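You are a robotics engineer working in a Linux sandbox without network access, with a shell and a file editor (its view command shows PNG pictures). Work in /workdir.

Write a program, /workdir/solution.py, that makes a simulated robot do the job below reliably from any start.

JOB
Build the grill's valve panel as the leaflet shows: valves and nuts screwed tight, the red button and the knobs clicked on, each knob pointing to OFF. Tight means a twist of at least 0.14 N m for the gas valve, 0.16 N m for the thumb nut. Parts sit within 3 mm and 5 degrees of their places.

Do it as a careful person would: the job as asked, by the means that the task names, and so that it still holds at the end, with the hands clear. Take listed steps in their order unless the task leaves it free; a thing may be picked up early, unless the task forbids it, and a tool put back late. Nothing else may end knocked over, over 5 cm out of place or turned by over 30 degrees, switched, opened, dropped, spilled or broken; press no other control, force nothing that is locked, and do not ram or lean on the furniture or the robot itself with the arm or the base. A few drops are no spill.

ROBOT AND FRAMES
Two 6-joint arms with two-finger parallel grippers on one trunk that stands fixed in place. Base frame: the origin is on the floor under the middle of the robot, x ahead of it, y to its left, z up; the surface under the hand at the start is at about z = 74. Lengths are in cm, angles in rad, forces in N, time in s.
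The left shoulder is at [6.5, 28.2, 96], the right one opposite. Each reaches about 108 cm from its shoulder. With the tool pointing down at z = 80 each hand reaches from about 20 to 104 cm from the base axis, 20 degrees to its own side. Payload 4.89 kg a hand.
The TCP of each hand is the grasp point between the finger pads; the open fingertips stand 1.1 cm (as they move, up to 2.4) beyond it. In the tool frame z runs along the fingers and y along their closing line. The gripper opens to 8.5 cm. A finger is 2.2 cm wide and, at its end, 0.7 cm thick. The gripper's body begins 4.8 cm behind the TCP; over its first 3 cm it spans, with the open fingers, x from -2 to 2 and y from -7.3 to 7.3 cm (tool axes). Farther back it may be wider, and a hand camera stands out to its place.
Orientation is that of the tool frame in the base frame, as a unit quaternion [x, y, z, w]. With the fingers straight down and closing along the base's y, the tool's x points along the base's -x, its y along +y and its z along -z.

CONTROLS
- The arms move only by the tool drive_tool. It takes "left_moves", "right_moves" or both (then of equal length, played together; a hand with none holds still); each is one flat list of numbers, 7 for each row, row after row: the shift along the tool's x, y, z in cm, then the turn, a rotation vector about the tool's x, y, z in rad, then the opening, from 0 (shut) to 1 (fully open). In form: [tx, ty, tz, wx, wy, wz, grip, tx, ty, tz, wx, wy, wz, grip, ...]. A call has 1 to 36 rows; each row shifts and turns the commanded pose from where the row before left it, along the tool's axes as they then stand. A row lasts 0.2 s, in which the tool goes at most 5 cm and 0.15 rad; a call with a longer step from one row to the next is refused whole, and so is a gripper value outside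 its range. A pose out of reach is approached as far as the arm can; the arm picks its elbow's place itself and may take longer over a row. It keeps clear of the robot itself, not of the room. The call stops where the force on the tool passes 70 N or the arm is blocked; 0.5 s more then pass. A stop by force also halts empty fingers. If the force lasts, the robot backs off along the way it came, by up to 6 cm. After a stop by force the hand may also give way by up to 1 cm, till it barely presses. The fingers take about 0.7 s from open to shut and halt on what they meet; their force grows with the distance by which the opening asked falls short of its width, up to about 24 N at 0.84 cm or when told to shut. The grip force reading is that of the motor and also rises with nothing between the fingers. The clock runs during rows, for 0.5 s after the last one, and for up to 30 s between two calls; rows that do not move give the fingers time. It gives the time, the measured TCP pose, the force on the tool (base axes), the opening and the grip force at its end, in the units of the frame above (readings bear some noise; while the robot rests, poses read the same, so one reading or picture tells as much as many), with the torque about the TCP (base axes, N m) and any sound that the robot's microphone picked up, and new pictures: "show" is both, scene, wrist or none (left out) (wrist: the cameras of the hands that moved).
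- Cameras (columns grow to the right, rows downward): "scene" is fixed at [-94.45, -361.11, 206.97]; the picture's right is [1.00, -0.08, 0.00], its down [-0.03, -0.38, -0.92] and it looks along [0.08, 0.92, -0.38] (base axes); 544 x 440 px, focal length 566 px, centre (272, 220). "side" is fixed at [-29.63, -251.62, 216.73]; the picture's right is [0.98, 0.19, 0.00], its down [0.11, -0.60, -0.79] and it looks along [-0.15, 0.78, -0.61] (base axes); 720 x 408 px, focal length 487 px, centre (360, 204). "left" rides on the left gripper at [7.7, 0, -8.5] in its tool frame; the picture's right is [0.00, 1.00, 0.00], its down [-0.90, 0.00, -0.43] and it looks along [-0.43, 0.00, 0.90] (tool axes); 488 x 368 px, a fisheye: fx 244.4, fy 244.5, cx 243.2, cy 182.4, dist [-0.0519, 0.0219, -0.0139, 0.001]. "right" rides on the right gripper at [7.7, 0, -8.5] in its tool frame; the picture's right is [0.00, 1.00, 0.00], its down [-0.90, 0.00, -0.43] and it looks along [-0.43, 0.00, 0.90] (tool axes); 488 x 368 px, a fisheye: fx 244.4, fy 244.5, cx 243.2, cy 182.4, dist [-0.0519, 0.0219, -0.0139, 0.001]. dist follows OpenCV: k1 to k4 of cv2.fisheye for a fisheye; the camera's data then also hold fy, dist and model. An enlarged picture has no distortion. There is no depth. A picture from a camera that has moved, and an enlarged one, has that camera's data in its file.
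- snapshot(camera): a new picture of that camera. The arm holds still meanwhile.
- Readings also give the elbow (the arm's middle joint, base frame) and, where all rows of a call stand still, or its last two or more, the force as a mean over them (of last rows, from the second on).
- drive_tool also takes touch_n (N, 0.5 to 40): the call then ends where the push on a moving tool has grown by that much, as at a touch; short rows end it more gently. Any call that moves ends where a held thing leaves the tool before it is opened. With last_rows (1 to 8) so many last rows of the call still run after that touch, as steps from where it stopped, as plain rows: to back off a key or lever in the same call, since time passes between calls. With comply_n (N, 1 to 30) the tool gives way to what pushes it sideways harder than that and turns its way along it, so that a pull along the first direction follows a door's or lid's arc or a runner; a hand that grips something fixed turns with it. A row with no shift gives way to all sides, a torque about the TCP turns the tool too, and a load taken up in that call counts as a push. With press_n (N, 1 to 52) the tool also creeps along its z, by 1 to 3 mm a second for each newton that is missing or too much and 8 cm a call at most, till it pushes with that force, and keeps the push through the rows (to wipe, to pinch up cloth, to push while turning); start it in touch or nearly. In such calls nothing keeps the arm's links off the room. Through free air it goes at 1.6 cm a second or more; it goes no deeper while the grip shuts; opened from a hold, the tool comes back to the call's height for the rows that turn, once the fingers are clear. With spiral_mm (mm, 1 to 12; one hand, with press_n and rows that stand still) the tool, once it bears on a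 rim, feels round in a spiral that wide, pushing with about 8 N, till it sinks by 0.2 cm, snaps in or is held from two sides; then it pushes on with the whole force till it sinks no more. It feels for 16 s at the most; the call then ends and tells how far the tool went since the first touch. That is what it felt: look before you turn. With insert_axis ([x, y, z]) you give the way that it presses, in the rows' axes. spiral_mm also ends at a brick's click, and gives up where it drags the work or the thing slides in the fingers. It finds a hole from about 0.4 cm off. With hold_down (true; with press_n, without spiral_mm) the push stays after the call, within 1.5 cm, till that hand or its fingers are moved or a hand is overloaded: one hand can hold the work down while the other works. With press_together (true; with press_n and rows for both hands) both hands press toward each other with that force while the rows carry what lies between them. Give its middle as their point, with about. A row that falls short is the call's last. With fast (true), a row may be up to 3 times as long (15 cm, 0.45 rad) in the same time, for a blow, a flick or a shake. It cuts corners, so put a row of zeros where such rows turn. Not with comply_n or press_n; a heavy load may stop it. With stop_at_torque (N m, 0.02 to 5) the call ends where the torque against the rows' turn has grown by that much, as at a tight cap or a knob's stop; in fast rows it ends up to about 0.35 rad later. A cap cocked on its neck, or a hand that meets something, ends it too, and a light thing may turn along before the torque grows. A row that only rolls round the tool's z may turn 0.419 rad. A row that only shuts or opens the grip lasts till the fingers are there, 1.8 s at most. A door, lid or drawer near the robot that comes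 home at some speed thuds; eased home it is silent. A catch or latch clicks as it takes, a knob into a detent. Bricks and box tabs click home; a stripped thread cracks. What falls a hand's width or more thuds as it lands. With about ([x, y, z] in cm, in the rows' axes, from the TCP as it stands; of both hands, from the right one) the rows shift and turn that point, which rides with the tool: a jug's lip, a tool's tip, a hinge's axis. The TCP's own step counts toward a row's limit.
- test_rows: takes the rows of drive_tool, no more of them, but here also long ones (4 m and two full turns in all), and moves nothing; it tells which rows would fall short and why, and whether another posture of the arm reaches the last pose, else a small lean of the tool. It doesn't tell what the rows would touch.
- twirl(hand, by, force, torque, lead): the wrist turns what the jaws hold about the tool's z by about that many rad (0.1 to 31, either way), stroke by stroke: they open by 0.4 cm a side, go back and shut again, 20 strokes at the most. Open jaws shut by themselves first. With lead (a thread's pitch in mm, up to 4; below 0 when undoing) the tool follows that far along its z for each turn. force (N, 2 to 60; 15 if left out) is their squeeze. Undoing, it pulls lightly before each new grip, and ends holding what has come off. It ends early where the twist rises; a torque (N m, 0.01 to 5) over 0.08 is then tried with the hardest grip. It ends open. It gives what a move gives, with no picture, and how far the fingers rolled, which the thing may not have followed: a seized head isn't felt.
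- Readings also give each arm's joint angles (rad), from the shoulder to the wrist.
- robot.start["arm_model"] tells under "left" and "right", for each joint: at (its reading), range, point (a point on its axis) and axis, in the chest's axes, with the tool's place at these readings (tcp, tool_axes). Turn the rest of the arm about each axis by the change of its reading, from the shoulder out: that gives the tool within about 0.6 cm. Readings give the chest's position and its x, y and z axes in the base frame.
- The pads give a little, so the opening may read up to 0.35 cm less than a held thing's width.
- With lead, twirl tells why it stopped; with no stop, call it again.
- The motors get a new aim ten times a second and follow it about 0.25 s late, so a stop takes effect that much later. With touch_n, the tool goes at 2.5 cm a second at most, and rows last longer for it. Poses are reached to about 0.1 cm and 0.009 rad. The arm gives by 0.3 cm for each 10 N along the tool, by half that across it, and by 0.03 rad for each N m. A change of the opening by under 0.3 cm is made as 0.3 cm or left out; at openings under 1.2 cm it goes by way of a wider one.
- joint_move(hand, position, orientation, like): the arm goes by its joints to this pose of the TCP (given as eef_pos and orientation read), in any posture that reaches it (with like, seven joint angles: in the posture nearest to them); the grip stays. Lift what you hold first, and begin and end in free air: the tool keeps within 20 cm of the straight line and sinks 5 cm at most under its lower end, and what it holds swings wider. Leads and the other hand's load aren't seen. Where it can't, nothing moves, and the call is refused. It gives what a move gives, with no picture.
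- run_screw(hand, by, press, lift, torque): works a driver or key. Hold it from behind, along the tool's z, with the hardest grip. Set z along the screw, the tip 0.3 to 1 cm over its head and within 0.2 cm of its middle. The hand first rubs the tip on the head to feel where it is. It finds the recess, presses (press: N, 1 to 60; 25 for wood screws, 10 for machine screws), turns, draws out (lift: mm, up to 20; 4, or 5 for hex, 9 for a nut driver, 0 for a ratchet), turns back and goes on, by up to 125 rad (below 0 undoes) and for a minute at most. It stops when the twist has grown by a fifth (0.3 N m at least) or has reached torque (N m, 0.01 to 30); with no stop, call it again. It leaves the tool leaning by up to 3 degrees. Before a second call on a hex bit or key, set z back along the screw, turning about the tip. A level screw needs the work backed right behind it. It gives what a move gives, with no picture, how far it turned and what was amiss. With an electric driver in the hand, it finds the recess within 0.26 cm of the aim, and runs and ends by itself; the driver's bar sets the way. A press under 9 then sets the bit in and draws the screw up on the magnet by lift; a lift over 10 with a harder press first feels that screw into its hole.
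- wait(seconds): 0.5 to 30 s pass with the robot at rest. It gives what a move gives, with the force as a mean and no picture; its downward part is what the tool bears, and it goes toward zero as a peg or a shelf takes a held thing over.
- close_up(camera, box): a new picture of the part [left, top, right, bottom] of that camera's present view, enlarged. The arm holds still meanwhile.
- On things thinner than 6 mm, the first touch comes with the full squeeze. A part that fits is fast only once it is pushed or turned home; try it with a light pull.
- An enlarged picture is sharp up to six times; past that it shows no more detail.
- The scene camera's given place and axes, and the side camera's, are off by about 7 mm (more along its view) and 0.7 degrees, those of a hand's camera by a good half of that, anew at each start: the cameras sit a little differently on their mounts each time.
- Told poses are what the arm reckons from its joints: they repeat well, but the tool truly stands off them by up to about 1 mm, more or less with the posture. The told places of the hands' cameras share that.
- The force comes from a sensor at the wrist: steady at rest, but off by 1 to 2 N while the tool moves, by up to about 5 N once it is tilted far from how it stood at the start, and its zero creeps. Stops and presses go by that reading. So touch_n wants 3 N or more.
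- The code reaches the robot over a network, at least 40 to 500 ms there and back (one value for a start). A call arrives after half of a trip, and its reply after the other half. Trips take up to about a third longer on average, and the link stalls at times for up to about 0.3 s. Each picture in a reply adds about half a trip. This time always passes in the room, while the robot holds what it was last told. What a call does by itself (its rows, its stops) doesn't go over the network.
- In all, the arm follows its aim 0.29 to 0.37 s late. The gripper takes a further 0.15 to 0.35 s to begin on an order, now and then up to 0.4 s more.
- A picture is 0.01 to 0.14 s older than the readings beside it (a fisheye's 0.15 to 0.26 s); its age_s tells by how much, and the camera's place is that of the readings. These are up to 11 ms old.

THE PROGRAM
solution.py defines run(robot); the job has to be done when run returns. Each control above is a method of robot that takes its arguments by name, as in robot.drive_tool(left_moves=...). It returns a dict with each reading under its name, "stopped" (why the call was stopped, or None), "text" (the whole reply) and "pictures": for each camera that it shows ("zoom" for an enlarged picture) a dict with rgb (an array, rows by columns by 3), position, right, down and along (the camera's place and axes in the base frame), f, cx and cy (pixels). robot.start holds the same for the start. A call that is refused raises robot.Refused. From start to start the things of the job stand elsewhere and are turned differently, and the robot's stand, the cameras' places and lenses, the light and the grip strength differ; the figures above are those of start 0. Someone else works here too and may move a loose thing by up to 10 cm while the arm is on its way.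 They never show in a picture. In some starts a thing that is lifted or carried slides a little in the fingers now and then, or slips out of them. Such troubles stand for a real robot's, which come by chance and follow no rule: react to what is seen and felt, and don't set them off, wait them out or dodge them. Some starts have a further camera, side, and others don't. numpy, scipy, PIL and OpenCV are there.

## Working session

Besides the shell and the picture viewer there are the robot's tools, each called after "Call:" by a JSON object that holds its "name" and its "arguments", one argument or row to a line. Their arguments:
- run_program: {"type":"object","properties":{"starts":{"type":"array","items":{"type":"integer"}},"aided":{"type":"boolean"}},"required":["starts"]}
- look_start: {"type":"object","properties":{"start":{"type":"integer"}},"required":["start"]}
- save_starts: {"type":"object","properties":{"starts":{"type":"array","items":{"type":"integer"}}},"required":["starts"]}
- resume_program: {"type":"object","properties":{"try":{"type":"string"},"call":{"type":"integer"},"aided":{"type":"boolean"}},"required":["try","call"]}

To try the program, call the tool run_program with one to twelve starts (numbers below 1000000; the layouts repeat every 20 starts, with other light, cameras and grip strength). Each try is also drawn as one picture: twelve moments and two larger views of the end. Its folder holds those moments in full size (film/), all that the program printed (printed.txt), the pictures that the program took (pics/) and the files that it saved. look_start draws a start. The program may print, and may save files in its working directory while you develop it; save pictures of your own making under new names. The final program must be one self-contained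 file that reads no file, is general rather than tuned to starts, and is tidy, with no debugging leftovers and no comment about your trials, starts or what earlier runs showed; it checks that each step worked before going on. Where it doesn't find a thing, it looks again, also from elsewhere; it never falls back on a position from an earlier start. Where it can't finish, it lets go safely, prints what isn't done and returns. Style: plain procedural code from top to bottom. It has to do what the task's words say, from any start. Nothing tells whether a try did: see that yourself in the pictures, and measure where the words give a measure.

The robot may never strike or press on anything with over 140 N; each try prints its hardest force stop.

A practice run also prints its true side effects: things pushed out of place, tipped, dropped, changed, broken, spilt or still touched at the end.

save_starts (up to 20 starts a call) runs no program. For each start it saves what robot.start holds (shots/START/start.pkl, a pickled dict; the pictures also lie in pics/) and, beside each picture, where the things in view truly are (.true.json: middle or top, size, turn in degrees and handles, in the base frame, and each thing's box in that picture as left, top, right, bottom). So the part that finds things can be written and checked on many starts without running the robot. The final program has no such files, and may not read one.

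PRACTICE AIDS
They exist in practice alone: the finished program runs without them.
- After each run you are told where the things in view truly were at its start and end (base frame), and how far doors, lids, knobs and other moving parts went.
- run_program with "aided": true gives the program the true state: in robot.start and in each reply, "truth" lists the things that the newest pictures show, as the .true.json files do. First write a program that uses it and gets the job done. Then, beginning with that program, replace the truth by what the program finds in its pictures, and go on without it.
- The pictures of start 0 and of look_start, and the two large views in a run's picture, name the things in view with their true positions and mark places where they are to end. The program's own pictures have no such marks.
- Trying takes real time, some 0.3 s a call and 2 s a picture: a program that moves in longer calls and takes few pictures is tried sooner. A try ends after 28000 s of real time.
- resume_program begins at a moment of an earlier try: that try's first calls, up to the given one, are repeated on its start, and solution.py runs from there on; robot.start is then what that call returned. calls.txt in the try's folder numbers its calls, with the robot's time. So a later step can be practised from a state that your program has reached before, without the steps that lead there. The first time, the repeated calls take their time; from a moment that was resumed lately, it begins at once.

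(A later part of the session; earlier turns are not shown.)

```bash
cd /workdir; ls; wc -l src/*.py tools/*.py /tmp/body.py; cat tools/mk.sh; cat src/a_head.py src/b_geom.py src/c_shape.py src/d_parts.py
```

```text
pics
runs
shots
solution.py
src
start0
tools
view
   10 src/a_head.py
   56 src/b_geom.py
   95 src/c_shape.py
   61 src/d_parts.py
  125 src/e_fit.py
  146 src/f_find.py
  179 src/g_arm.py
   71 src/h_room.py
   69 src/i_look.py
  118 src/j_hand.py
   46 src/k_steps.py
   48 tools/debug.py
   42 tools/dev.py
   38 tools/dims.py
   52 tools/explib.py
   19 tools/layouts.py
   16 tools/mont.py
   27 tools/sift_cal.py
    8 tools/sv.py
   15 tools/truth.py
   50 /tmp/body.py
 1291 total
#!/bin/bash
cat /workdir/src/*.py /workdir/tools/debug.py - > /workdir/solution.py
import cv2
import numpy as np
from scipy.spatial import cKDTree
from scipy.spatial.transform import Rotation


class Trouble(Exception):
    """A step did not go as planned."""


# ---------------------------------------------------------------------------
# Poses (4 x 4 matrices, cm)
# ---------------------------------------------------------------------------


def frame(position=(0, 0, 0), turn=(0, 0, 0)):
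    """A pose from a position and a rotation vector."""
    pose = np.eye(4)
    pose[:3, :3] = Rotation.from_rotvec(turn).as_matrix()
    pose[:3, 3] = position
    return pose


def upright(position, yaw=0.0):
    return frame(position, (0, 0, yaw))


def inverse(pose):
    return np.linalg.inv(pose)


def carry(pose, points):
    """Points of the pose's own frame, given in the frame around it."""
    return np.asarray(points, float) @ pose[:3, :3].T + pose[:3, 3]


def shifted(pose, shift):
    moved = pose.copy()
    moved[:3, 3] += shift
    return moved


def yaw_of(pose):
    return np.arctan2(pose[1, 0], pose[0, 0])


def tilt_of(pose):
    return np.arccos(np.clip(pose[2, 2], -1, 1))


def turn_of(pose):
    return Rotation.from_matrix(pose[:3, :3]).as_rotvec()


def wrap(angle):
    return (angle + np.pi) % (2 * np.pi) - np.pi


def norm(vectors):
    return np.linalg.norm(vectors, axis=-1)


def unit(vectors):
    return vectors / (norm(vectors)[..., None] + 1e-12)


# ---------------------------------------------------------------------------
# Shapes: convex solids, with points along their edges
# ---------------------------------------------------------------------------


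def solid(low, high, smooth=False, trust=(1, 1, 1), spacing=0.2):
    """A convex solid between two level outlines that run counter-clockwise.

    trust weighs the edges of its bottom, its sides and its top in a fit.
    """
    low, high = np.asarray(low, float), np.asarray(high, float)
    sides = unit(np.cross(np.roll(low, -1, 0) - low, high - low))
    up = np.array([0.0, 0.0, 1.0])
    edges = []
    for i in range(len(low)):
        k = (i + 1) % len(low)
        for start, end, face, sharp, weight in (
                (low[i], low[k], -up, True, trust[0]),
                (low[i], high[i], sides[i - 1], not smooth, trust[1]),
                (high[i], high[k], up, True, trust[2])):
            count = max(1, round(norm(end - start) / spacing))
            if weight:
                edges += [[*(start + (end - start) * (n + 0.5) / count), *unit(end - start),
                           *sides[i], *face, sharp, weight] for n in range(count)]
    normals = np.vstack([sides, up, -up])
    offsets = np.sum(normals * np.vstack([low, high[0], low[0]]), 1)
    return {"edges": np.reshape(edges, (-1, 14)), "normals": normals, "offsets": offsets,
            "corners": np.vstack([low, high])}


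def outline(radius, z, corners=32):
    angles = (np.arange(corners) + 0.5) * 2 * np.pi / corners
    return np.stack([radius * np.cos(angles), radius * np.sin(angles), np.full(corners, z)], 1)


def cylinder(radius, z0, z1, top=None, trust=(1, 1, 1)):
    return solid(outline(radius, z0), outline(top or radius, z1), True, trust)


def disc(radius, z, trust=1):
    """The rim of a hole in a top face."""
    return cylinder(radius, z - 0.001, z, trust=(0, 0, trust))


def block(x0, x1, y0, y1, z0, z1, trust=(1, 1, 1), spacing=0.4):
    low, high = ([(x0, y0, z), (x1, y0, z), (x1, y1, z), (x0, y1, z)] for z in (z0, z1))
    return solid(low, high, False, trust, spacing)


def placed(shape, pose):
    """The solids of a shape, carried to a pose."""
    moved = []
    for part in shape:
        edges = part["edges"].copy()
        edges[:, :12] = (edges[:, :12].reshape(-1, 3) @ pose[:3, :3].T).reshape(-1, 12)
        edges[:, :3] += pose[:3, 3]
        normals = part["normals"] @ pose[:3, :3].T
        moved.append({"edges": edges, "normals": normals, "corners": carry(pose, part["corners"]),
                      "offsets": part["offsets"] + normals @ pose[:3, 3]})
    return moved


def row(shape, places):
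    """Copies of a shape at places along x."""
    return [part for x in places for part in placed(shape, frame((x, 0, 0)))]


def corners_of(shape, pose):
    return carry(pose, np.vstack([part["corners"] for part in shape]))


def filled(shape):
    """Points that fill a shape."""
    clouds = []
    for part in shape:
        spans = zip(part["corners"].min(0), part["corners"].max(0))
        grid = np.meshgrid(*[np.linspace(low, high, min(40, 2 + int((high - low) / 0.4))) for low, high in spans])
        grid = np.stack(grid, -1).reshape(-1, 3)
        clouds += [part["corners"], grid[np.all(grid @ part["normals"].T < part["offsets"] + 0.01, 1)]]
    return np.vstack(clouds)


def hidden(points, eye, shape):
    """Which points a solid of the shape hides from the eye."""
    covered = np.zeros(len(points), bool)
    for part in shape:
        room = part["offsets"] - 0.012 - points @ part["normals"].T
        rate = (eye - points) @ part["normals"].T
        share = room / np.where(np.abs(rate) < 1e-9, 1e-9, rate)
        enter = np.where(rate < 0, share, 0).max(1)
        leave = np.where(rate >= 0, share, 1).min(1)
        covered |= np.maximum(enter, 0) < np.minimum(leave, 1)
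    return covered


# ---------------------------------------------------------------------------
# The parts and the hand. A part's origin is the middle of its underside.
# ---------------------------------------------------------------------------

TABLE = 74.0

# Along the manifold, and along the plate, whose OFF marks lie toward +y.
STUDS, IGNITER, POSTS = (-8.8, -2.4, 4.0), 9.4, (-13.6, 13.6)

# What the parts go onto, at its height above the manifold's feet.
STUD = [cylinder(0.485, 4.5, 5.55, trust=(0.3, 1, 0)), cylinder(0.4, 5.55, 5.8, trust=(0.3, 1, 1))]
SCREW = [cylinder(0.287, 7.7, 8.87, trust=(0.3, 1, 0.5))]
PIN = [cylinder(0.3, 8.33, 9.05, trust=(0.5, 1, 0)), cylinder(0.3, 9.05, 9.27, top=0.16, trust=(0, 0.5, 0.5))]
STEM = [cylinder(0.3, 8.4, 9.55, trust=(0.3, 1, 0)), cylinder(0.3, 9.55, 9.8, top=0.16, trust=(0, 1, 0.3))]

MANIFOLD = [
    block(-14.5, 14.5, -1.78, 1.78, 0.7, 3.62, trust=(0, 0, 0.15)),
    *row([block(-1.4, 1.4, -5.2, 5.2, 0.1, 0.73, trust=(0, 0, 0.1))], (-11.5, 11.5)),
    *placed([cylinder(0.45, 1.8, 4.4, trust=(0, 0.3, 0.3))], frame((-6.0, 0, 2.25), (-np.pi / 2, 0, 0))),
    *row([cylinder(1.155, 3.7, 4.5), *STUD], STUDS),
    *row([cylinder(0.65, 3.7, 7.7), *SCREW], POSTS),
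    *row([cylinder(0.72, 3.7, 8.07, trust=(1, 1, 0)), cylinder(0.72, 8.07, 8.33, top=0.6, trust=(0, 0.5, 0.3)),
          *PIN], [IGNITER])]
PLATE = [
    block(-15.3, 15.3, -2.9, 2.9, 0, 1.7, trust=(0, 0, 1)),
    *row([disc(0.82, 1.7)], (*STUDS, IGNITER)),
    *row([disc(0.37, 1.7)], POSTS)]
BOARD = [block(-8.5, 8.5, -2.5, 2.5, 0, 1.0, trust=(0, 0, 1)),
         *row([cylinder(0.9, 1.0, 2.0, trust=(0, 0, 0)), cylinder(0.45, 2.0, 2.6, trust=(0, 0, 0))], (-5.8, 0, 5.8))]
LEAFLET = [solid([(-21, -15.3, 0), (21, -15.3, 0), (21, 4, 0), (-21, 4, 0)],
                 [(-21, -10.4, 26.5), (21, -10.4, 26.5), (21, -10.1, 26.5), (-21, -10.1, 26.5)], spacing=1.0)]
WASHER = [cylinder(1.14, 0, 0.38), disc(0.62, 0.4, trust=0.5)]
VALVE = [
    solid(outline(1.485, 0, 6), outline(1.485, 2.0, 6), spacing=0.15),
    solid(outline(1.485, 2.0, 6), outline(1.2, 2.21, 6), trust=(0, 1, 1), spacing=0.15),
    cylinder(0.735, 2.21, 3.15, trust=(0.5, 1, 0)),
    cylinder(0.735, 3.15, 3.4, top=0.605, trust=(0, 1, 0.5)),
    *placed(STEM, frame((0, 0, -5.0)))]
NUT = [cylinder(0.75, 0, 0.4, trust=(0.5, 0.5, 0)), cylinder(1.19, 0.4, 1.37), disc(0.33, 1.38)]
KNOB = [
    cylinder(1.79, 0, 0.4),
    cylinder(1.49, 0.4, 2.25, trust=(0.3, 0.5, 1)),
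    block(-0.165, 0.165, 0.1, 1.3, 2.39, 2.4, trust=(0, 0, 1), spacing=0.08)]
BUTTON = [cylinder(0.945, 0, 1.5)]
SHAPES = {"manifold": MANIFOLD, "plate": PLATE, "leaflet": LEAFLET, "board": BOARD,
          "washer": WASHER, "valve": VALVE, "nut": NUT, "knob": KNOB, "button": BUTTON}


def finger_tip(width):
    """How far the fingertips stand beyond the TCP at this opening."""
    return np.interp(width, (1.8, 3.0, 4.2, 5.8, 6.8, 8.5), (2.44, 2.39, 2.23, 1.96, 1.71, 1.1))


def finger_shape(width):
    """What hides things from the hand's camera, with a margin, in the tool frame."""
    tip, side, unseen = finger_tip(width), width / 2, (0, 0, 0)
    finger = [block(-1.2, 1.2, side - 0.08, side + 1.0, tip - 4, tip + 0.08, unseen),
              block(-1.6, 1.6, side + 0.3, side + 2.5, tip - 6, tip - 1.8, unseen)]
    return [*finger, *placed(finger, upright((0, 0, 0), np.pi)), block(-2.1, 2.1, -7.3, 7.3, -9, -4.6, unseen)]
```

```bash
cd /workdir; cat src/e_fit.py src/f_find.py
```

```text
# ---------------------------------------------------------------------------
# Pictures, and fitting a shape's edges to them
# ---------------------------------------------------------------------------


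def as_view(picture, tool, width, mount):
    """A picture with what is needed to measure in it; mount is the camera's offset on the hand."""
    told = np.eye(4)
    axes = np.stack([picture["right"], picture["down"], picture["along"]], 1)
    told[:3, :3] = Rotation.from_matrix(axes).as_matrix()
    told[:3, 3] = picture["position"]
    view = {key: picture.get(key) for key in ("rgb", "f", "fy", "cx", "cy", "dist")}
    view.update(told=told, mount=mount, tool=tool, fingers=placed(finger_shape(width), tool),
                tone=cv2.GaussianBlur(np.sqrt(picture["rgb"].astype(np.float32) + 8), (0, 0), 0.9))
    return view


def camera_of(view):
    return view["told"] @ frame(view["mount"][:3], view["mount"][3:])


def project(view, points, camera=None):
    """The pixels of points in the base frame."""
    local = carry(inverse(camera_of(view) if camera is None else camera), points)
    if view["dist"] is None:
        flat = local[..., :2] / np.maximum(local[..., 2:], 1e-3)
    else:
        angle = np.minimum(np.arctan2(norm(local[..., :2]), local[..., 2]), 1.4)
        bend = np.polyval([*view["dist"][::-1], 1], angle ** 2)
        flat = unit(local[..., :2]) * (angle * bend)[..., None]
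    return flat * (view["f"], view["fy"] or view["f"]) + (view["cx"] - 0.5, view["cy"] - 0.5)


def in_picture(view, pixels, margin=3):
    height, width = view["rgb"].shape[:2]
    inside = np.all((pixels > margin) & (pixels < (width - 1 - margin, height - 1 - margin)), -1)
    if view["dist"] is not None:
        inside &= norm(pixels - (view["cx"], view["cy"])) < 0.96 * view["f"]
    return inside


def sample(image, pixels):
    """The image's values at an array of pixels with two or more axes."""
    grid = pixels.reshape(pixels.shape[0], -1, 2).astype(np.float32)
    values = cv2.remap(image, grid[..., 0], grid[..., 1], cv2.INTER_LINEAR, borderMode=cv2.BORDER_REPLICATE)
    return values.reshape(pixels.shape[:-1] + image.shape[2:])


def visible_edges(view, shape, pose, cover=()):
    """Edge points of the shape that the view can show: place, pixel, normal, trust, pixels per cm."""
    edges = np.vstack([part["edges"] for part in shape])
    eye = camera_of(view)[:3, 3]
    own_eye = carry(inverse(pose), eye)
    facing = [np.sum((own_eye - edges[:, :3]) * edges[:, k:k + 3], 1) > 0 for k in (6, 9)]
    edges = edges[np.where(edges[:, 12] > 0, facing[0] | facing[1], facing[0] ^ facing[1])]
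    edges = edges[in_picture(view, project(view, carry(pose, edges[:, :3])))]
    edges = edges[~hidden(edges[:, :3], own_eye, shape)]
    edges = edges[~hidden(carry(pose, edges[:, :3]), eye, [*view["fingers"], *cover])]
    points = carry(pose, edges[:, :3])
    pixels = project(view, points)
    along = (project(view, carry(pose, edges[:, :3] + 0.01 * edges[:, 3:6])) - pixels) / 0.01
    across = unit(np.cross(edges[:, 3:6] @ pose[:3, :3].T, points - eye))
    normals = unit(along[:, ::-1] * (1, -1))
    scale = np.abs(np.sum((project(view, points + 0.01 * across) - pixels) * normals, 1)) / 0.01
    return edges[:, :3], pixels, normals, edges[:, 13] * np.minimum(1, 1.5 * norm(along) / scale), scale


def edge_offsets(view, pixels, normals, spread):
    """How far along each normal the picture has an edge, within about spread pixels, and how surely."""
    reach = int(np.ceil(2.5 * spread.max())) + 2
    steps = np.arange(-reach, reach + 1)
    lines = pixels[:, None] + steps[:, None] * normals[:, None]
    aside = 1.2 * (normals[:, ::-1] * (1, -1))[:, None]
    profile = sum(sample(view["tone"], lines + k * aside) for k in (-1, 0, 1)) / 3
    slope = norm(profile[:, 2:] - profile[:, :-2]) / 2
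    before, here, after = slope[:, :-2], slope[:, 1:-1], slope[:, 2:]
    offsets = steps[2:-2] + np.clip(0.5 * (before - after) / (before - 2 * here + after - 1e-9), -0.5, 0.5)
    strength = np.where((here >= before) & (here > after), here ** 2 / (here ** 2 + 0.12 ** 2), 0)
    weights = strength * np.sqrt(here) * np.exp(-0.5 * (offsets / spread[:, None]) ** 2)
    total = weights.sum(1)
    return (weights * offsets).sum(1) / (total + 1e-9), total / (total + 0.15)


def nudged(pose, change):
    """The pose shifted, and turned about its own origin, along the base axes."""
    moved = shifted(pose, change[:3])
    moved[:3, :3] = frame(turn=change[3:6])[:3, :3] @ pose[:3, :3]
    return moved


def fit(views, shape, pose, freedom, slack=0.3, cover=(), mount_freedom=None):
    """Move the shape till its edges lie on those of the views; gives the pose and the share that match.

    freedom is how far each of the six shifts and turns may be expected to go, slack how far
    (cm) the edges may be off at first. With mount_freedom, the camera's mount is fitted too.
    """
    freedom = np.concatenate([freedom, np.zeros(6) if mount_freedom is None else mount_freedom])
    free = np.flatnonzero(freedom)
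    mount = views[0]["mount"]
    first_pose, first_mount, change = pose, mount.copy(), np.zeros(12)
    match = 0.0
    for width in [*np.geomspace(slack, 0.02, 3 + int(3 * np.log(slack / 0.02))), 0.02, 0.02]:
        system, target = np.diag(freedom[free] ** -2.0), -change[free] / freedom[free] ** 2
        found, sought = 0.0, 1e-9
        for view in views:
            points, pixels, normals, trust, scale = visible_edges(view, shape, pose, cover)
            if len(points) < 4:
                continue
            spread = np.maximum(width * scale, 0.9)
            offsets, sure = edge_offsets(view, pixels, normals, spread)
            rates = []
            for step in 1e-4 * np.eye(12)[free]:
                camera = camera_of(view) @ frame(step[6:9], step[9:])
                moved = project(view, carry(nudged(pose, step), points), camera)
                rates.append(np.sum((moved - pixels) * normals, 1) / 1e-4)
            rates = np.reshape(rates, (len(free), len(points)))
            weighted = rates * trust * sure / (2 * spread) ** 2
            system, target = system + weighted @ rates.T, target + weighted @ offsets
            found, sought = found + trust @ sure, sought + trust.sum()
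        change[free] += np.linalg.solve(system, target)
        pose, match = nudged(first_pose, change), found / max(sought, 12)
        mount[:] = first_mount + change[6:]
    return pose, match


# ---------------------------------------------------------------------------
# Finding things on the table
# ---------------------------------------------------------------------------

CELL = 0.3
GRID = np.stack(np.meshgrid(np.arange(12, 100, CELL), np.arange(-60, 75, CELL), [TABLE], indexing="ij"), -1)[:, :, 0]

# Logarithms of red to green, green to blue and brightness, less those of the table.
COLOURS = {
    "table": ((-0.06, -0.05, -0.4), (0.05, 0.07, 0.27)),
    "manifold": ((-0.17, -0.28, -0.25), (-0.05, -0.09, 0.35)),
    "plate": ((-0.45, -0.18, -0.6), (-0.16, 0.02, 0.4)),
    "leaflet": ((-0.4, -0.3, -1.5), (0.0, -0.06, 0.7)),
    "board": ((0.04, 0.06, -0.8), (0.7, 0.25, 0.35)),
    "washer": ((0.22, 0.02, -0.9), (0.7, 0.25, 0.2)),
    "valve": ((-0.05, 0.25, -1.0), (0.3, 1.5, 0.7)),
    "nut": ((-0.14, -0.26, -0.2), (0.0, -0.05, 0.7)),
    "knob": ((-0.18, -0.3, -1.5), (-0.03, -0.08, -0.22)),
    "button": ((0.35, -0.28, -1.0), (1.1, 0.02, 0.2))}
# The patch of colour that a thing shows from above: length, width and height.
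PATCHES = {
    "manifold": (29, 3.6, 3.6), "plate": (30.6, 5.8, 1.7), "leaflet": (42, 8, 0), "board": (17, 5, 1.0),
    "washer": (2.2, 2.2, 2.3), "valve": (2.8, 2.8, 1.7), "nut": (2.2, 2.2, 1.3), "knob": (3.0, 3.0, 1.8), "button": (1.8, 1.8, 1.3)}
LYING = frame(turn=(0, np.pi / 2, 0))


def tinted(view):
    """The view's colours against the table's, and which of its pixels can show the table."""
    if "tint" not in view:
        eye, usable = camera_of(view)[:3, 3], np.zeros(view["rgb"].shape[:2], np.uint8)
        usable[in_picture(view, np.indices(usable.shape[::-1]).T)] = 1
        for part in view["fingers"]:
            pixels = project(view, filled([part])).astype(np.int32)
            cv2.fillConvexPoly(usable, cv2.convexHull(pixels), 0)
        red, green, blue = cv2.split(np.log(cv2.GaussianBlur(view["rgb"].astype(np.float32), (0, 0), 0.8) + 12))
        tint = cv2.merge([red - green, green - blue, green])
        pixels = project(view, GRID[45:190:3, 110:350:3])
        near = (sample(usable, pixels) > 0) & (norm(GRID[45:190:3, 110:350:3, :2] - eye[:2]) < 35)
        colours = sample(tint, pixels)[near]
        typical = np.median(colours, 0)
        for reach in (0.1, 0.05, 0.03):
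            misfit = norm((colours - typical)[:, :2])
            typical = np.median(colours[misfit <= max(reach, np.percentile(misfit, 20))], 0)
        view.update(tint=tint - typical, usable=cv2.erode(usable, np.ones((7, 7))).astype(np.float32))
    return view["tint"], view["usable"]


def top_views(views, colour, height):
    """For each view and each cell of the grid: whether it has the colour at that height, and the view's weight."""
    shares, weights = [], []
    for view in views:
        tint, usable = tinted(view)
        points, (low, high) = GRID + (0, 0, height), COLOURS[colour]
        pixels = project(view, points)
        shares.append(sample(np.all((tint > low) & (tint < high), -1).astype(np.float32), pixels))
        weights.append(sample(usable, pixels) * unit(camera_of(view)[:3, 3] - points)[..., 2] ** 12)
    return np.array(shares), np.array(weights, np.float32)


def top_view(views, colour, height):
    shares, weights = top_views(views, colour, height)
    return np.sum(shares * weights, 0) / (weights.sum(0) + 0.01)


def likely_places(views, kind, allowed, lift=0.0):
    """Poses on the table, best first, over which a patch like this kind's stands out."""
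    length, width, height = PATCHES[kind]
    share, bare = top_view(views, kind, height + lift), top_view(views, "table", height + lift)
    reach = np.arange(-int((length / 2 + 3) / CELL), int((length / 2 + 3) / CELL) + 1) * CELL
    x, y = np.meshgrid(reach, reach, indexing="ij")
    yaws, scores = np.arange(0, np.pi, 0.04) if length > width else [0.0], []
    for yaw in yaws:
        along, across = x * np.cos(yaw) + y * np.sin(yaw), y * np.cos(yaw) - x * np.sin(yaw)
        outside = np.maximum(abs(along) - length / 2, abs(across) - width / 2)
        if length == width:
            outside = np.hypot(x, y) - width / 2
        rim = (outside > 0.3) & (outside < 1.8) & ((across > 0) | (kind != "leaflet"))
        inner, rim = (outside < 0) / np.sum(outside < 0), rim / rim.sum()
        around = 1 if kind == "washer" else np.minimum(1, 0.2 + 1.2 * cv2.filter2D(bare, -1, rim))
        scores.append(cv2.filter2D(share, -1, inner - rim) * around)
    score, turn, places = np.max(scores, 0) * allowed, np.argmax(scores, 0), []
    while len(places) < 8 and score.max() > 0.15:
        cell = np.unravel_index(score.argmax(), score.shape)
        places.append((upright(GRID[cell], yaws[turn[cell]]), score[cell]))
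        score[norm(GRID - GRID[cell]) < max(width, length / 2)] = 0
    return places


def resting_poses(kind, place):
    """The ways in which a thing may rest where its patch was seen."""
    if kind in ("manifold", "plate"):
        return [place, place @ upright((0, 0, 0), np.pi)]
    if kind == "washer":
        return [shifted(place, (0, 0, 2.0))]
    if kind == "valve":
        lying = frame((-1.3, 0, 1.286)) @ LYING
        return ([place @ upright((0, 0, 0), yaw) @ lying for yaw in np.arange(16) * np.pi / 8]
                + [place @ upright((0, 0, 0), yaw) for yaw in np.arange(3) * np.pi / 9])
    return [place]


def nearest_views(views, pose, count):
    seeing = [view for view in views if sample(tinted(view)[1], project(view, pose[None, None, :3, 3]))[0, 0] > 0.5]
    return sorted(seeing, key=lambda view: norm((camera_of(view) - pose)[:2, 3]))[:count]


def best_fit(views, shape, poses, slack):
    """The best of the fits from each of the poses, for a thing that rests on something level."""
    return max((fit(views, shape, pose, (1, 1, 0.1, 0, 0, 0.2), slack) for pose in poses), key=lambda found: found[1])


def footprint(things, margin):
    """The cells of the grid under or near these things."""
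    free = np.ones(GRID.shape[:2], np.uint8)
    for thing in things:
        for part in thing["shape"]:
            cells = (corners_of([part], thing["pose"]) - GRID[0, 0])[:, 1::-1] / CELL
            cv2.fillConvexPoly(free, cv2.convexHull(np.round(cells).astype(np.int32)), 0)
    return cv2.distanceTransform(free, cv2.DIST_L2, 5) * CELL <= margin


def find_things(views, wanted, known=()):
    """The things that the views show, as many of each kind as are wanted at the most."""
    things = list(known)
    for kind, count in wanted.items():
        found = []
        solid_things = [thing for thing in things if thing["kind"] != "board" or kind != "washer"]
        for place, score in likely_places(views, kind, ~footprint(solid_things, 0.6))[:count + 1]:
            near = nearest_views(views, place, 2)
            if near and score > 0.3:
                pose, match = best_fit(near, SHAPES[kind], resting_poses(kind, place), 0.4)
                found.append({"kind": kind, "shape": SHAPES[kind], "pose": pose, "match": match, "score": score})
        things += sorted(found, key=lambda thing: -thing["match"] * thing["score"])[:count]
    return things


def clutter_of(views, things):
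    """Points over whatever else stands on the table; the wider it is, the taller it is taken to be."""
    shares, weights = top_views(views, "table", 0)
    bare = np.take_along_axis(shares, weights.argmax(0)[None], 0)[0] > 0.5
    tall = [thing for thing in things if thing["kind"] == "manifold"]
    taken = ~bare & (weights.max(0) > 0.02) & ~footprint(things, 1.5) & ~footprint(tall, 4.5)
    depth = cv2.distanceTransform(taken.astype(np.uint8), cv2.DIST_L2, 5) * CELL
    return GRID[taken] + np.outer(np.minimum(3 + 1.8 * depth[taken], 28), (0, 0, 1))
```

```bash
cd /workdir; cat src/g_arm.py src/h_room.py src/i_look.py
```

```text
# ---------------------------------------------------------------------------
# Moving the arms
# ---------------------------------------------------------------------------

DOWN = np.diag([-1.0, 1.0, -1.0, 1.0])
FULL_WIDTH = 8.5


def pointing_down(position, yaw=0.0):
    """The tool's pose with the fingers down; at yaw 0 the camera is on the robot's side."""
    return upright(position, yaw) @ DOWN


def note(arm, reply):
    """Keep the arm's readings from a reply."""
    side = arm["side"]
    arm["tool"] = frame(reply[side + "_eef_pos"], Rotation.from_quat(reply[side + "_orientation"]).as_rotvec())
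    arm["joints"] = np.array(reply[side + "_joint angles"])
    arm["width"] = reply[side + "_grip_width"]
    arm["force"] = np.array(reply[side + "_force"])
    arm["torque"] = np.array(reply[side + "_torque"])
    return reply


def new_arm(robot, side):
    arm = {"robot": robot, "side": side, "model": robot.start["arm_model"][side],
           "chest": np.array(robot.start["chest position"]), "mount": np.zeros(6), "opening": FULL_WIDTH,
           "outward": 1 if side == "left" else -1, "load": None}
    note(arm, robot.start)
    arm["aim"] = arm["tool"]
    return arm


def linkage(arm, joints):
    """The tool's pose, and a point and the axis of each joint, at these joint angles."""
    model, carried, points, axes = arm["model"], frame(arm["chest"]), [], []
    for point, axis, turn in zip(np.array(model["point"]), np.array(model["axis"]), joints - model["at"]):
        points.append(carry(carried, point))
        axes.append(carried[:3, :3] @ axis)
        step = np.eye(4)
        step[:3, :3] = cv2.Rodrigues(axis * turn)[0]
        step[:3, 3] = point - step[:3, :3] @ point
        carried = carried @ step
    tool = frame(model["tcp"])
    tool[:3, :3] = np.transpose(model["tool_axes"])
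    return carried @ tool, np.array(points), np.array(axes)


def joints_for(arm, goal):
    """Joint angles for a tool pose, in the posture that the arm began in; None if it is too far."""
    joints = np.array(arm["model"]["at"])
    tool, points, axes = linkage(arm, joints)
    bearings = [np.arctan2(*(pose[1::-1, 3] - points[0, 1::-1])) for pose in (tool, goal)]
    joints[0] += axes[0, 2] * (bearings[1] - bearings[0])
    joints[6] += turn_of(inverse(linkage(arm, joints)[0]) @ goal)[2] * np.sign(axes[6] @ tool[:3, 2])
    for _ in range(25):
        tool, points, axes = linkage(arm, joints)
        miss = np.concatenate([(goal - tool)[:3, 3] / 40, turn_of(goal @ inverse(tool))])
        if norm(miss) < 1e-4:
            joints[6] = wrap(joints[6])
            return joints
        rates = np.vstack([np.cross(axes, tool[:3, 3] - points).T / 40, axes.T])
        step = np.linalg.solve(rates.T @ rates + 1e-4 * np.eye(7), rates.T @ miss)
        joints += step * min(1, 0.5 / np.abs(step).max())
    return None


def reaches(arm, tool):
    """Whether the joints allow this pose with something to spare, and with the wrist well off the table."""
    joints = joints_for(arm, tool)
    if joints is None:
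        return False
    low, high = np.transpose(arm["model"]["range"])
    spare = np.array([0.1, 0.1, -1, 0.15, 0.1, 0.1, 0.15])
    return np.all((joints > low + spare) & (joints < high - spare)) and linkage(arm, joints)[1][4, 2] > TABLE + 14


def rows_for(arm, poses):
    steps = [inverse(before) @ pose for before, pose in zip([arm["aim"], *poses], poses)]
    rows = [[*step[:3, 3], *turn_of(step), arm["opening"] / FULL_WIDTH] for step in steps]
    return {arm["side"] + "_moves": np.ravel(rows).tolist()}


def offset(pose, goal):
    """The shift and the turn, along the base axes, from the pose to the goal."""
    return np.concatenate([(goal - pose)[:3, 3], turn_of(goal @ inverse(pose))])


def drive(arm, poses, **options):
    """Play a list of tool poses as rows, at the arm's present opening; gives the last reply."""
    for first in range(0, len(poses), 36):
        batch = poses[first:first + 36]
        reply = note(arm, arm["robot"].drive_tool(**rows_for(arm, batch), **options))
        lag = offset(batch[-1], arm["tool"])
        if reply["stopped"] or "press_n" in options or norm(lag[:3]) > 0.2 or norm(lag[3:]) > 0.012:
            arm["aim"] = arm["tool"]
        else:
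            arm["aim"] = nudged(batch[-1], 0.25 * lag)
        if reply["stopped"] or norm(lag[:3]) > 1 or norm(lag[3:]) > 0.1:
            break
    return reply


def line(arm, start, goal, pace):
    """Poses along a straight line, pace cm apart at most; the wrist turns the way that its joints allow."""
    way = offset(start, goal)
    ends = [joints_for(arm, pose) if norm(way[:2]) > 5 or norm(way[3:]) > 0.3 else None for pose in (start, goal)]
    by_joints = ends[0] is not None and ends[1] is not None
    sweep = norm(way[3:]) + (np.sum(np.abs(ends[1] - ends[0])[[0, 5, 6]]) if by_joints else 0)
    fine = []
    for share in np.linspace(0, 1, 4 + int(norm(way[:3]) / pace * 4 + sweep / 0.03))[1:-1]:
        pose = nudged(start, share * way)
        if by_joints:
            pose[:3, :3] = linkage(arm, ends[0] + share * (ends[1] - ends[0]))[0][:3, :3]
        fine.append(pose)
    poses = [start]
    for pose, following in zip(fine, [*fine[1:], goal]):
        step = offset(poses[-1], following)
        if norm(step[:3]) > pace or norm(step[3:]) > 0.14:
            poses.append(pose)
    return [*poses[1:], goal]


def route(arm, goals, pace):
    poses = [arm["aim"]]
    for goal in goals:
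        poses += line(arm, poses[-1], goal, pace)
    return poses[1:]


def move(arm, *goals, pace=4.0, rest=1):
    """Go through the goals in straight lines and rest some rows at the last."""
    reply = drive(arm, route(arm, goals, pace) + [goals[-1]] * rest)
    miss = offset(arm["tool"], goals[-1])
    if reply["stopped"] or norm(miss[:3]) > 0.6 or norm(miss[3:]) > 0.06:
        raise Trouble(f"the {arm['side']} hand stopped short: {reply['stopped'] or 'out of reach'}")


def feel(arm, goal, force, pace):
    """Go toward the goal till the tool meets something; gives how far above the goal it ended."""
    drive(arm, route(arm, [goal], pace), touch_n=force)
    return (arm["tool"] - goal)[2, 3]


def set_fingers(arm, width):
    arm["opening"] = min(width, FULL_WIDTH)
    drive(arm, [arm["aim"]] * 3)


def settle(arm, goal):
    """Go to the goal and trim the tool's place till it reads within a few tenths of a millimetre."""
    move(arm, goal, pace=1.5)
    for _ in range(4):
        miss = offset(arm["tool"], goal)
        if norm(miss[:2]) < 0.035 and abs(miss[2]) < 0.08 and norm(miss[3:]) < 0.004:
            return
        drive(arm, [nudged(arm["aim"], 0.8 * miss)])


def snapshot(arm):
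    picture = arm["robot"].snapshot(camera=arm["side"])["pictures"][arm["side"]]
    arm["lens"] = as_view(picture, arm["tool"], arm["width"], arm["mount"])
    arm["camera"] = inverse(arm["tool"]) @ arm["lens"]["told"]
    return arm["lens"]


def close_up(arm, points, margin=0.8):
    """An enlarged picture that holds the points, with a margin in cm."""
    lens, camera = arm["lens"], arm["tool"] @ arm["camera"] @ frame(arm["mount"][:3], arm["mount"][3:])
    pixels = project(lens, points, camera)
    middle = (pixels.min(0) + pixels.max(0)) / 2
    half = max(40, np.ptp(pixels, axis=0).max() / 2 + margin * lens["f"] / norm(points - camera[:3, 3]).min())
    size = np.array(lens["rgb"].shape[1::-1])
    middle = np.clip(middle, 20, size - 20)
    box = np.concatenate([np.maximum(middle - half, 0), np.minimum(middle + half, size)])
    picture = arm["robot"].close_up(camera=arm["side"], box=[int(x) for x in box])["pictures"]["zoom"]
    return as_view(picture, arm["tool"], arm["width"], arm["mount"])


# ---------------------------------------------------------------------------
# Room for the hand
# ---------------------------------------------------------------------------

HIGH = TABLE + 32
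AMPLE = 1.5


def hand_balls(width):
    """Balls (x, y, z, radius) that fill the hand, in the tool frame."""
    tip = finger_tip(width)
    finger = ((0.38, 0.4, 0.42, 0.7), (0.38, 0.4, 0.42, 0), (0.62, 1.2, 0.65, 0.5),
              (0.7, 2.2, 0.72, 0.45), (0.78, 3.3, 0.8, 0.5), (2.0, 5.0, 1.35, 0.6))
    balls = [(i * x, k * (width / 2 + y), tip - back, radius)
             for y, back, radius, x in finger for i in (-1, 1) for k in (-1, 1)]
    palm = [(0, y, -6.8, 2.1) for y in (-5.2, -2.6, 0, 2.6, 5.2)]
    body = [(0, 0, -10.5, 3.9), (0, 0, -14, 3.9), (0, 0, -18, 4.2), (0, 0, -24.2, 6)]
    cable = [(-4.3, 0, -9.2, 1.4), (-4.3, 0, -11.2, 1.4)]
    camera = [(8.2, -0.8, -9.8, 2.1), (8.2, 0.8, -9.8, 2.1), (5.2, 0, -11.5, 1.8)]
    return np.array(balls + palm + body + cable + camera)


def obstacles(bench, without=None):
    clouds = [carry(thing["pose"], filled(thing["shape"])) for thing in bench["things"] if thing is not without]
    return cKDTree(np.vstack([*clouds, bench["clutter"]]))


def clearance(room, pose, balls):
    return np.min(room.query(carry(pose, balls[:, :3]), distance_upper_bound=10)[0] - balls[:, 3])


def roomiest(arm, room, tools, width):
    """Of the tool poses within reach, the one that leaves the hand most room, and that room."""
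    balls = hand_balls(width)
    gaps = np.array([min(clearance(room, tool, balls), AMPLE) for tool in tools])
    for k in np.argsort([0.1 * norm(turn_of(tool @ DOWN)) for tool in tools] - gaps):
        if reaches(arm, tools[k]) and reaches(arm, shifted(tools[k], (0, 0, 8))):
            return tools[k], gaps[k]
    return None, -np.inf


def raised(pose, height):
    return shifted(pose, (0, 0, max(0, height - pose[2, 3])))


def travel(bench, arm, goal):
    """Go up, across and down to the goal, as high as it takes to clear everything."""
    room, balls = obstacles(bench, arm["load"]), hand_balls(max(arm["width"], arm["opening"]))
    if arm["load"]:
        corners = corners_of(arm["load"]["shape"], arm["hold"])[::4]
        balls = np.vstack([balls, np.pad(corners, ((0, 0), (0, 1)))])
    for height in np.arange(TABLE + 9, HIGH + 4, 3):
        stops = [raised(arm["aim"], height), raised(goal, height)]
        if all(clearance(room, pose, balls) > 2 for pose in [stops[0], *line(arm, *stops, 2)]):
            break
    move(arm, *stops, goal, rest=2)


def park(arm):
    spot = pointing_down((40, 54 * arm["outward"], HIGH + 2))
    if norm(offset(arm["tool"], spot)) > 1:
        move(arm, raised(arm["aim"], HIGH), spot)


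def call_on(bench, arm):
    """Clear the way for this arm."""
    for other in bench["arms"]:
        if other is not arm:
            park(other)


# ---------------------------------------------------------------------------
# Looking at the table and at single things
# ---------------------------------------------------------------------------

GOOD_MATCH = 0.55
LEVEL = (0.5, 0.5, 0.1, 0, 0, 0.1)


def first(bench, kind):
    return next((thing for thing in bench["things"] if thing["kind"] == kind), None)


def survey(bench):
    """Photograph the table from above with both hands and note what lies where."""
    views = []
    for arm in bench["arms"]:
        call_on(bench, arm)
        arm["opening"] = FULL_WIDTH
        for x, y in ((63, 36), (63, 10), (41, 10), (41, 36)):
            move(arm, raised(arm["aim"], HIGH), pointing_down((x, y * arm["outward"], HIGH)), rest=2)
            views.append(snapshot(arm))
    bench["things"] = find_things(views, bench["wanted"])
    bench["clutter"] = clutter_of(views, bench["things"])
    return views


def half_views(arm, pose, top):
    """Enlarged pictures of the two halves of the plate or the manifold."""
    return [close_up(arm, carry(pose, [(x, y, top) for x in (0, end) for y in (-2.9, 2.9)])) for end in (-15, 15)]


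def calibrate(bench, arm):
    """Find how the camera sits on the hand, from views of the plate with the hand turned and tilted."""
    plate, views = first(bench, "plate"), []
    call_on(bench, arm)
    for yaw, lean in ((0, 0), (-1.5, 0), (1.5, 0), (0, -0.5)):
        travel(bench, arm, upright(plate["pose"][:3, 3], yaw) @ frame(turn=(0, lean, 0)) @ pointing_down((0, 0, 14)))
        views += half_views(arm, plate["pose"], 1.7)
        arm["mount"][:] = 0
        pose, match = fit(views, PLATE, plate["pose"], (1, 1, 0.15, 0, 0, 0.1), 0.7,
                          mount_freedom=(0.4, 0.4, 0.4, 0.01, 0.01, 0.01))
    plate["pose"] = pose
    return views, match


def pointer_found(view, pose):
    """The knob's pose, turned so that its pointer lies on the bright mark."""
    yaws = np.arange(0, 2 * np.pi, 0.04)
    marks = [carry(pose @ upright((0, 0, 0), yaw), [(0, y, 2.38) for y in (0.5, 0.7, 0.9, 1.1)]) for yaw in yaws]
    brightness = sample(view["tone"], project(view, np.array(marks))).sum((1, 2))
    smooth = sum(np.roll(brightness, k) for k in range(-4, 5))
    return pose @ upright((0, 0, 0), yaws[smooth.argmax()])


def measure(arm, thing):
    """Correct a thing's pose from an enlarged picture."""
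    kind, shape, pose = thing["kind"], thing["shape"], thing["pose"]
    if kind in ("plate", "manifold"):
        views = half_views(arm, pose, 1.7 if kind == "plate" else 6.5)
    else:
        views = [close_up(arm, corners_of(shape, pose), 1.5)]
    pose, match = fit(views, shape, pose, LEVEL, 0.5)
    if kind == "knob":
        pose, match = fit(views, shape, pointer_found(views[0], pose), LEVEL, 0.08)
    if match < GOOD_MATCH:
        raise Trouble(f"the {kind} is not where it was")
    thing["pose"] = pose
```

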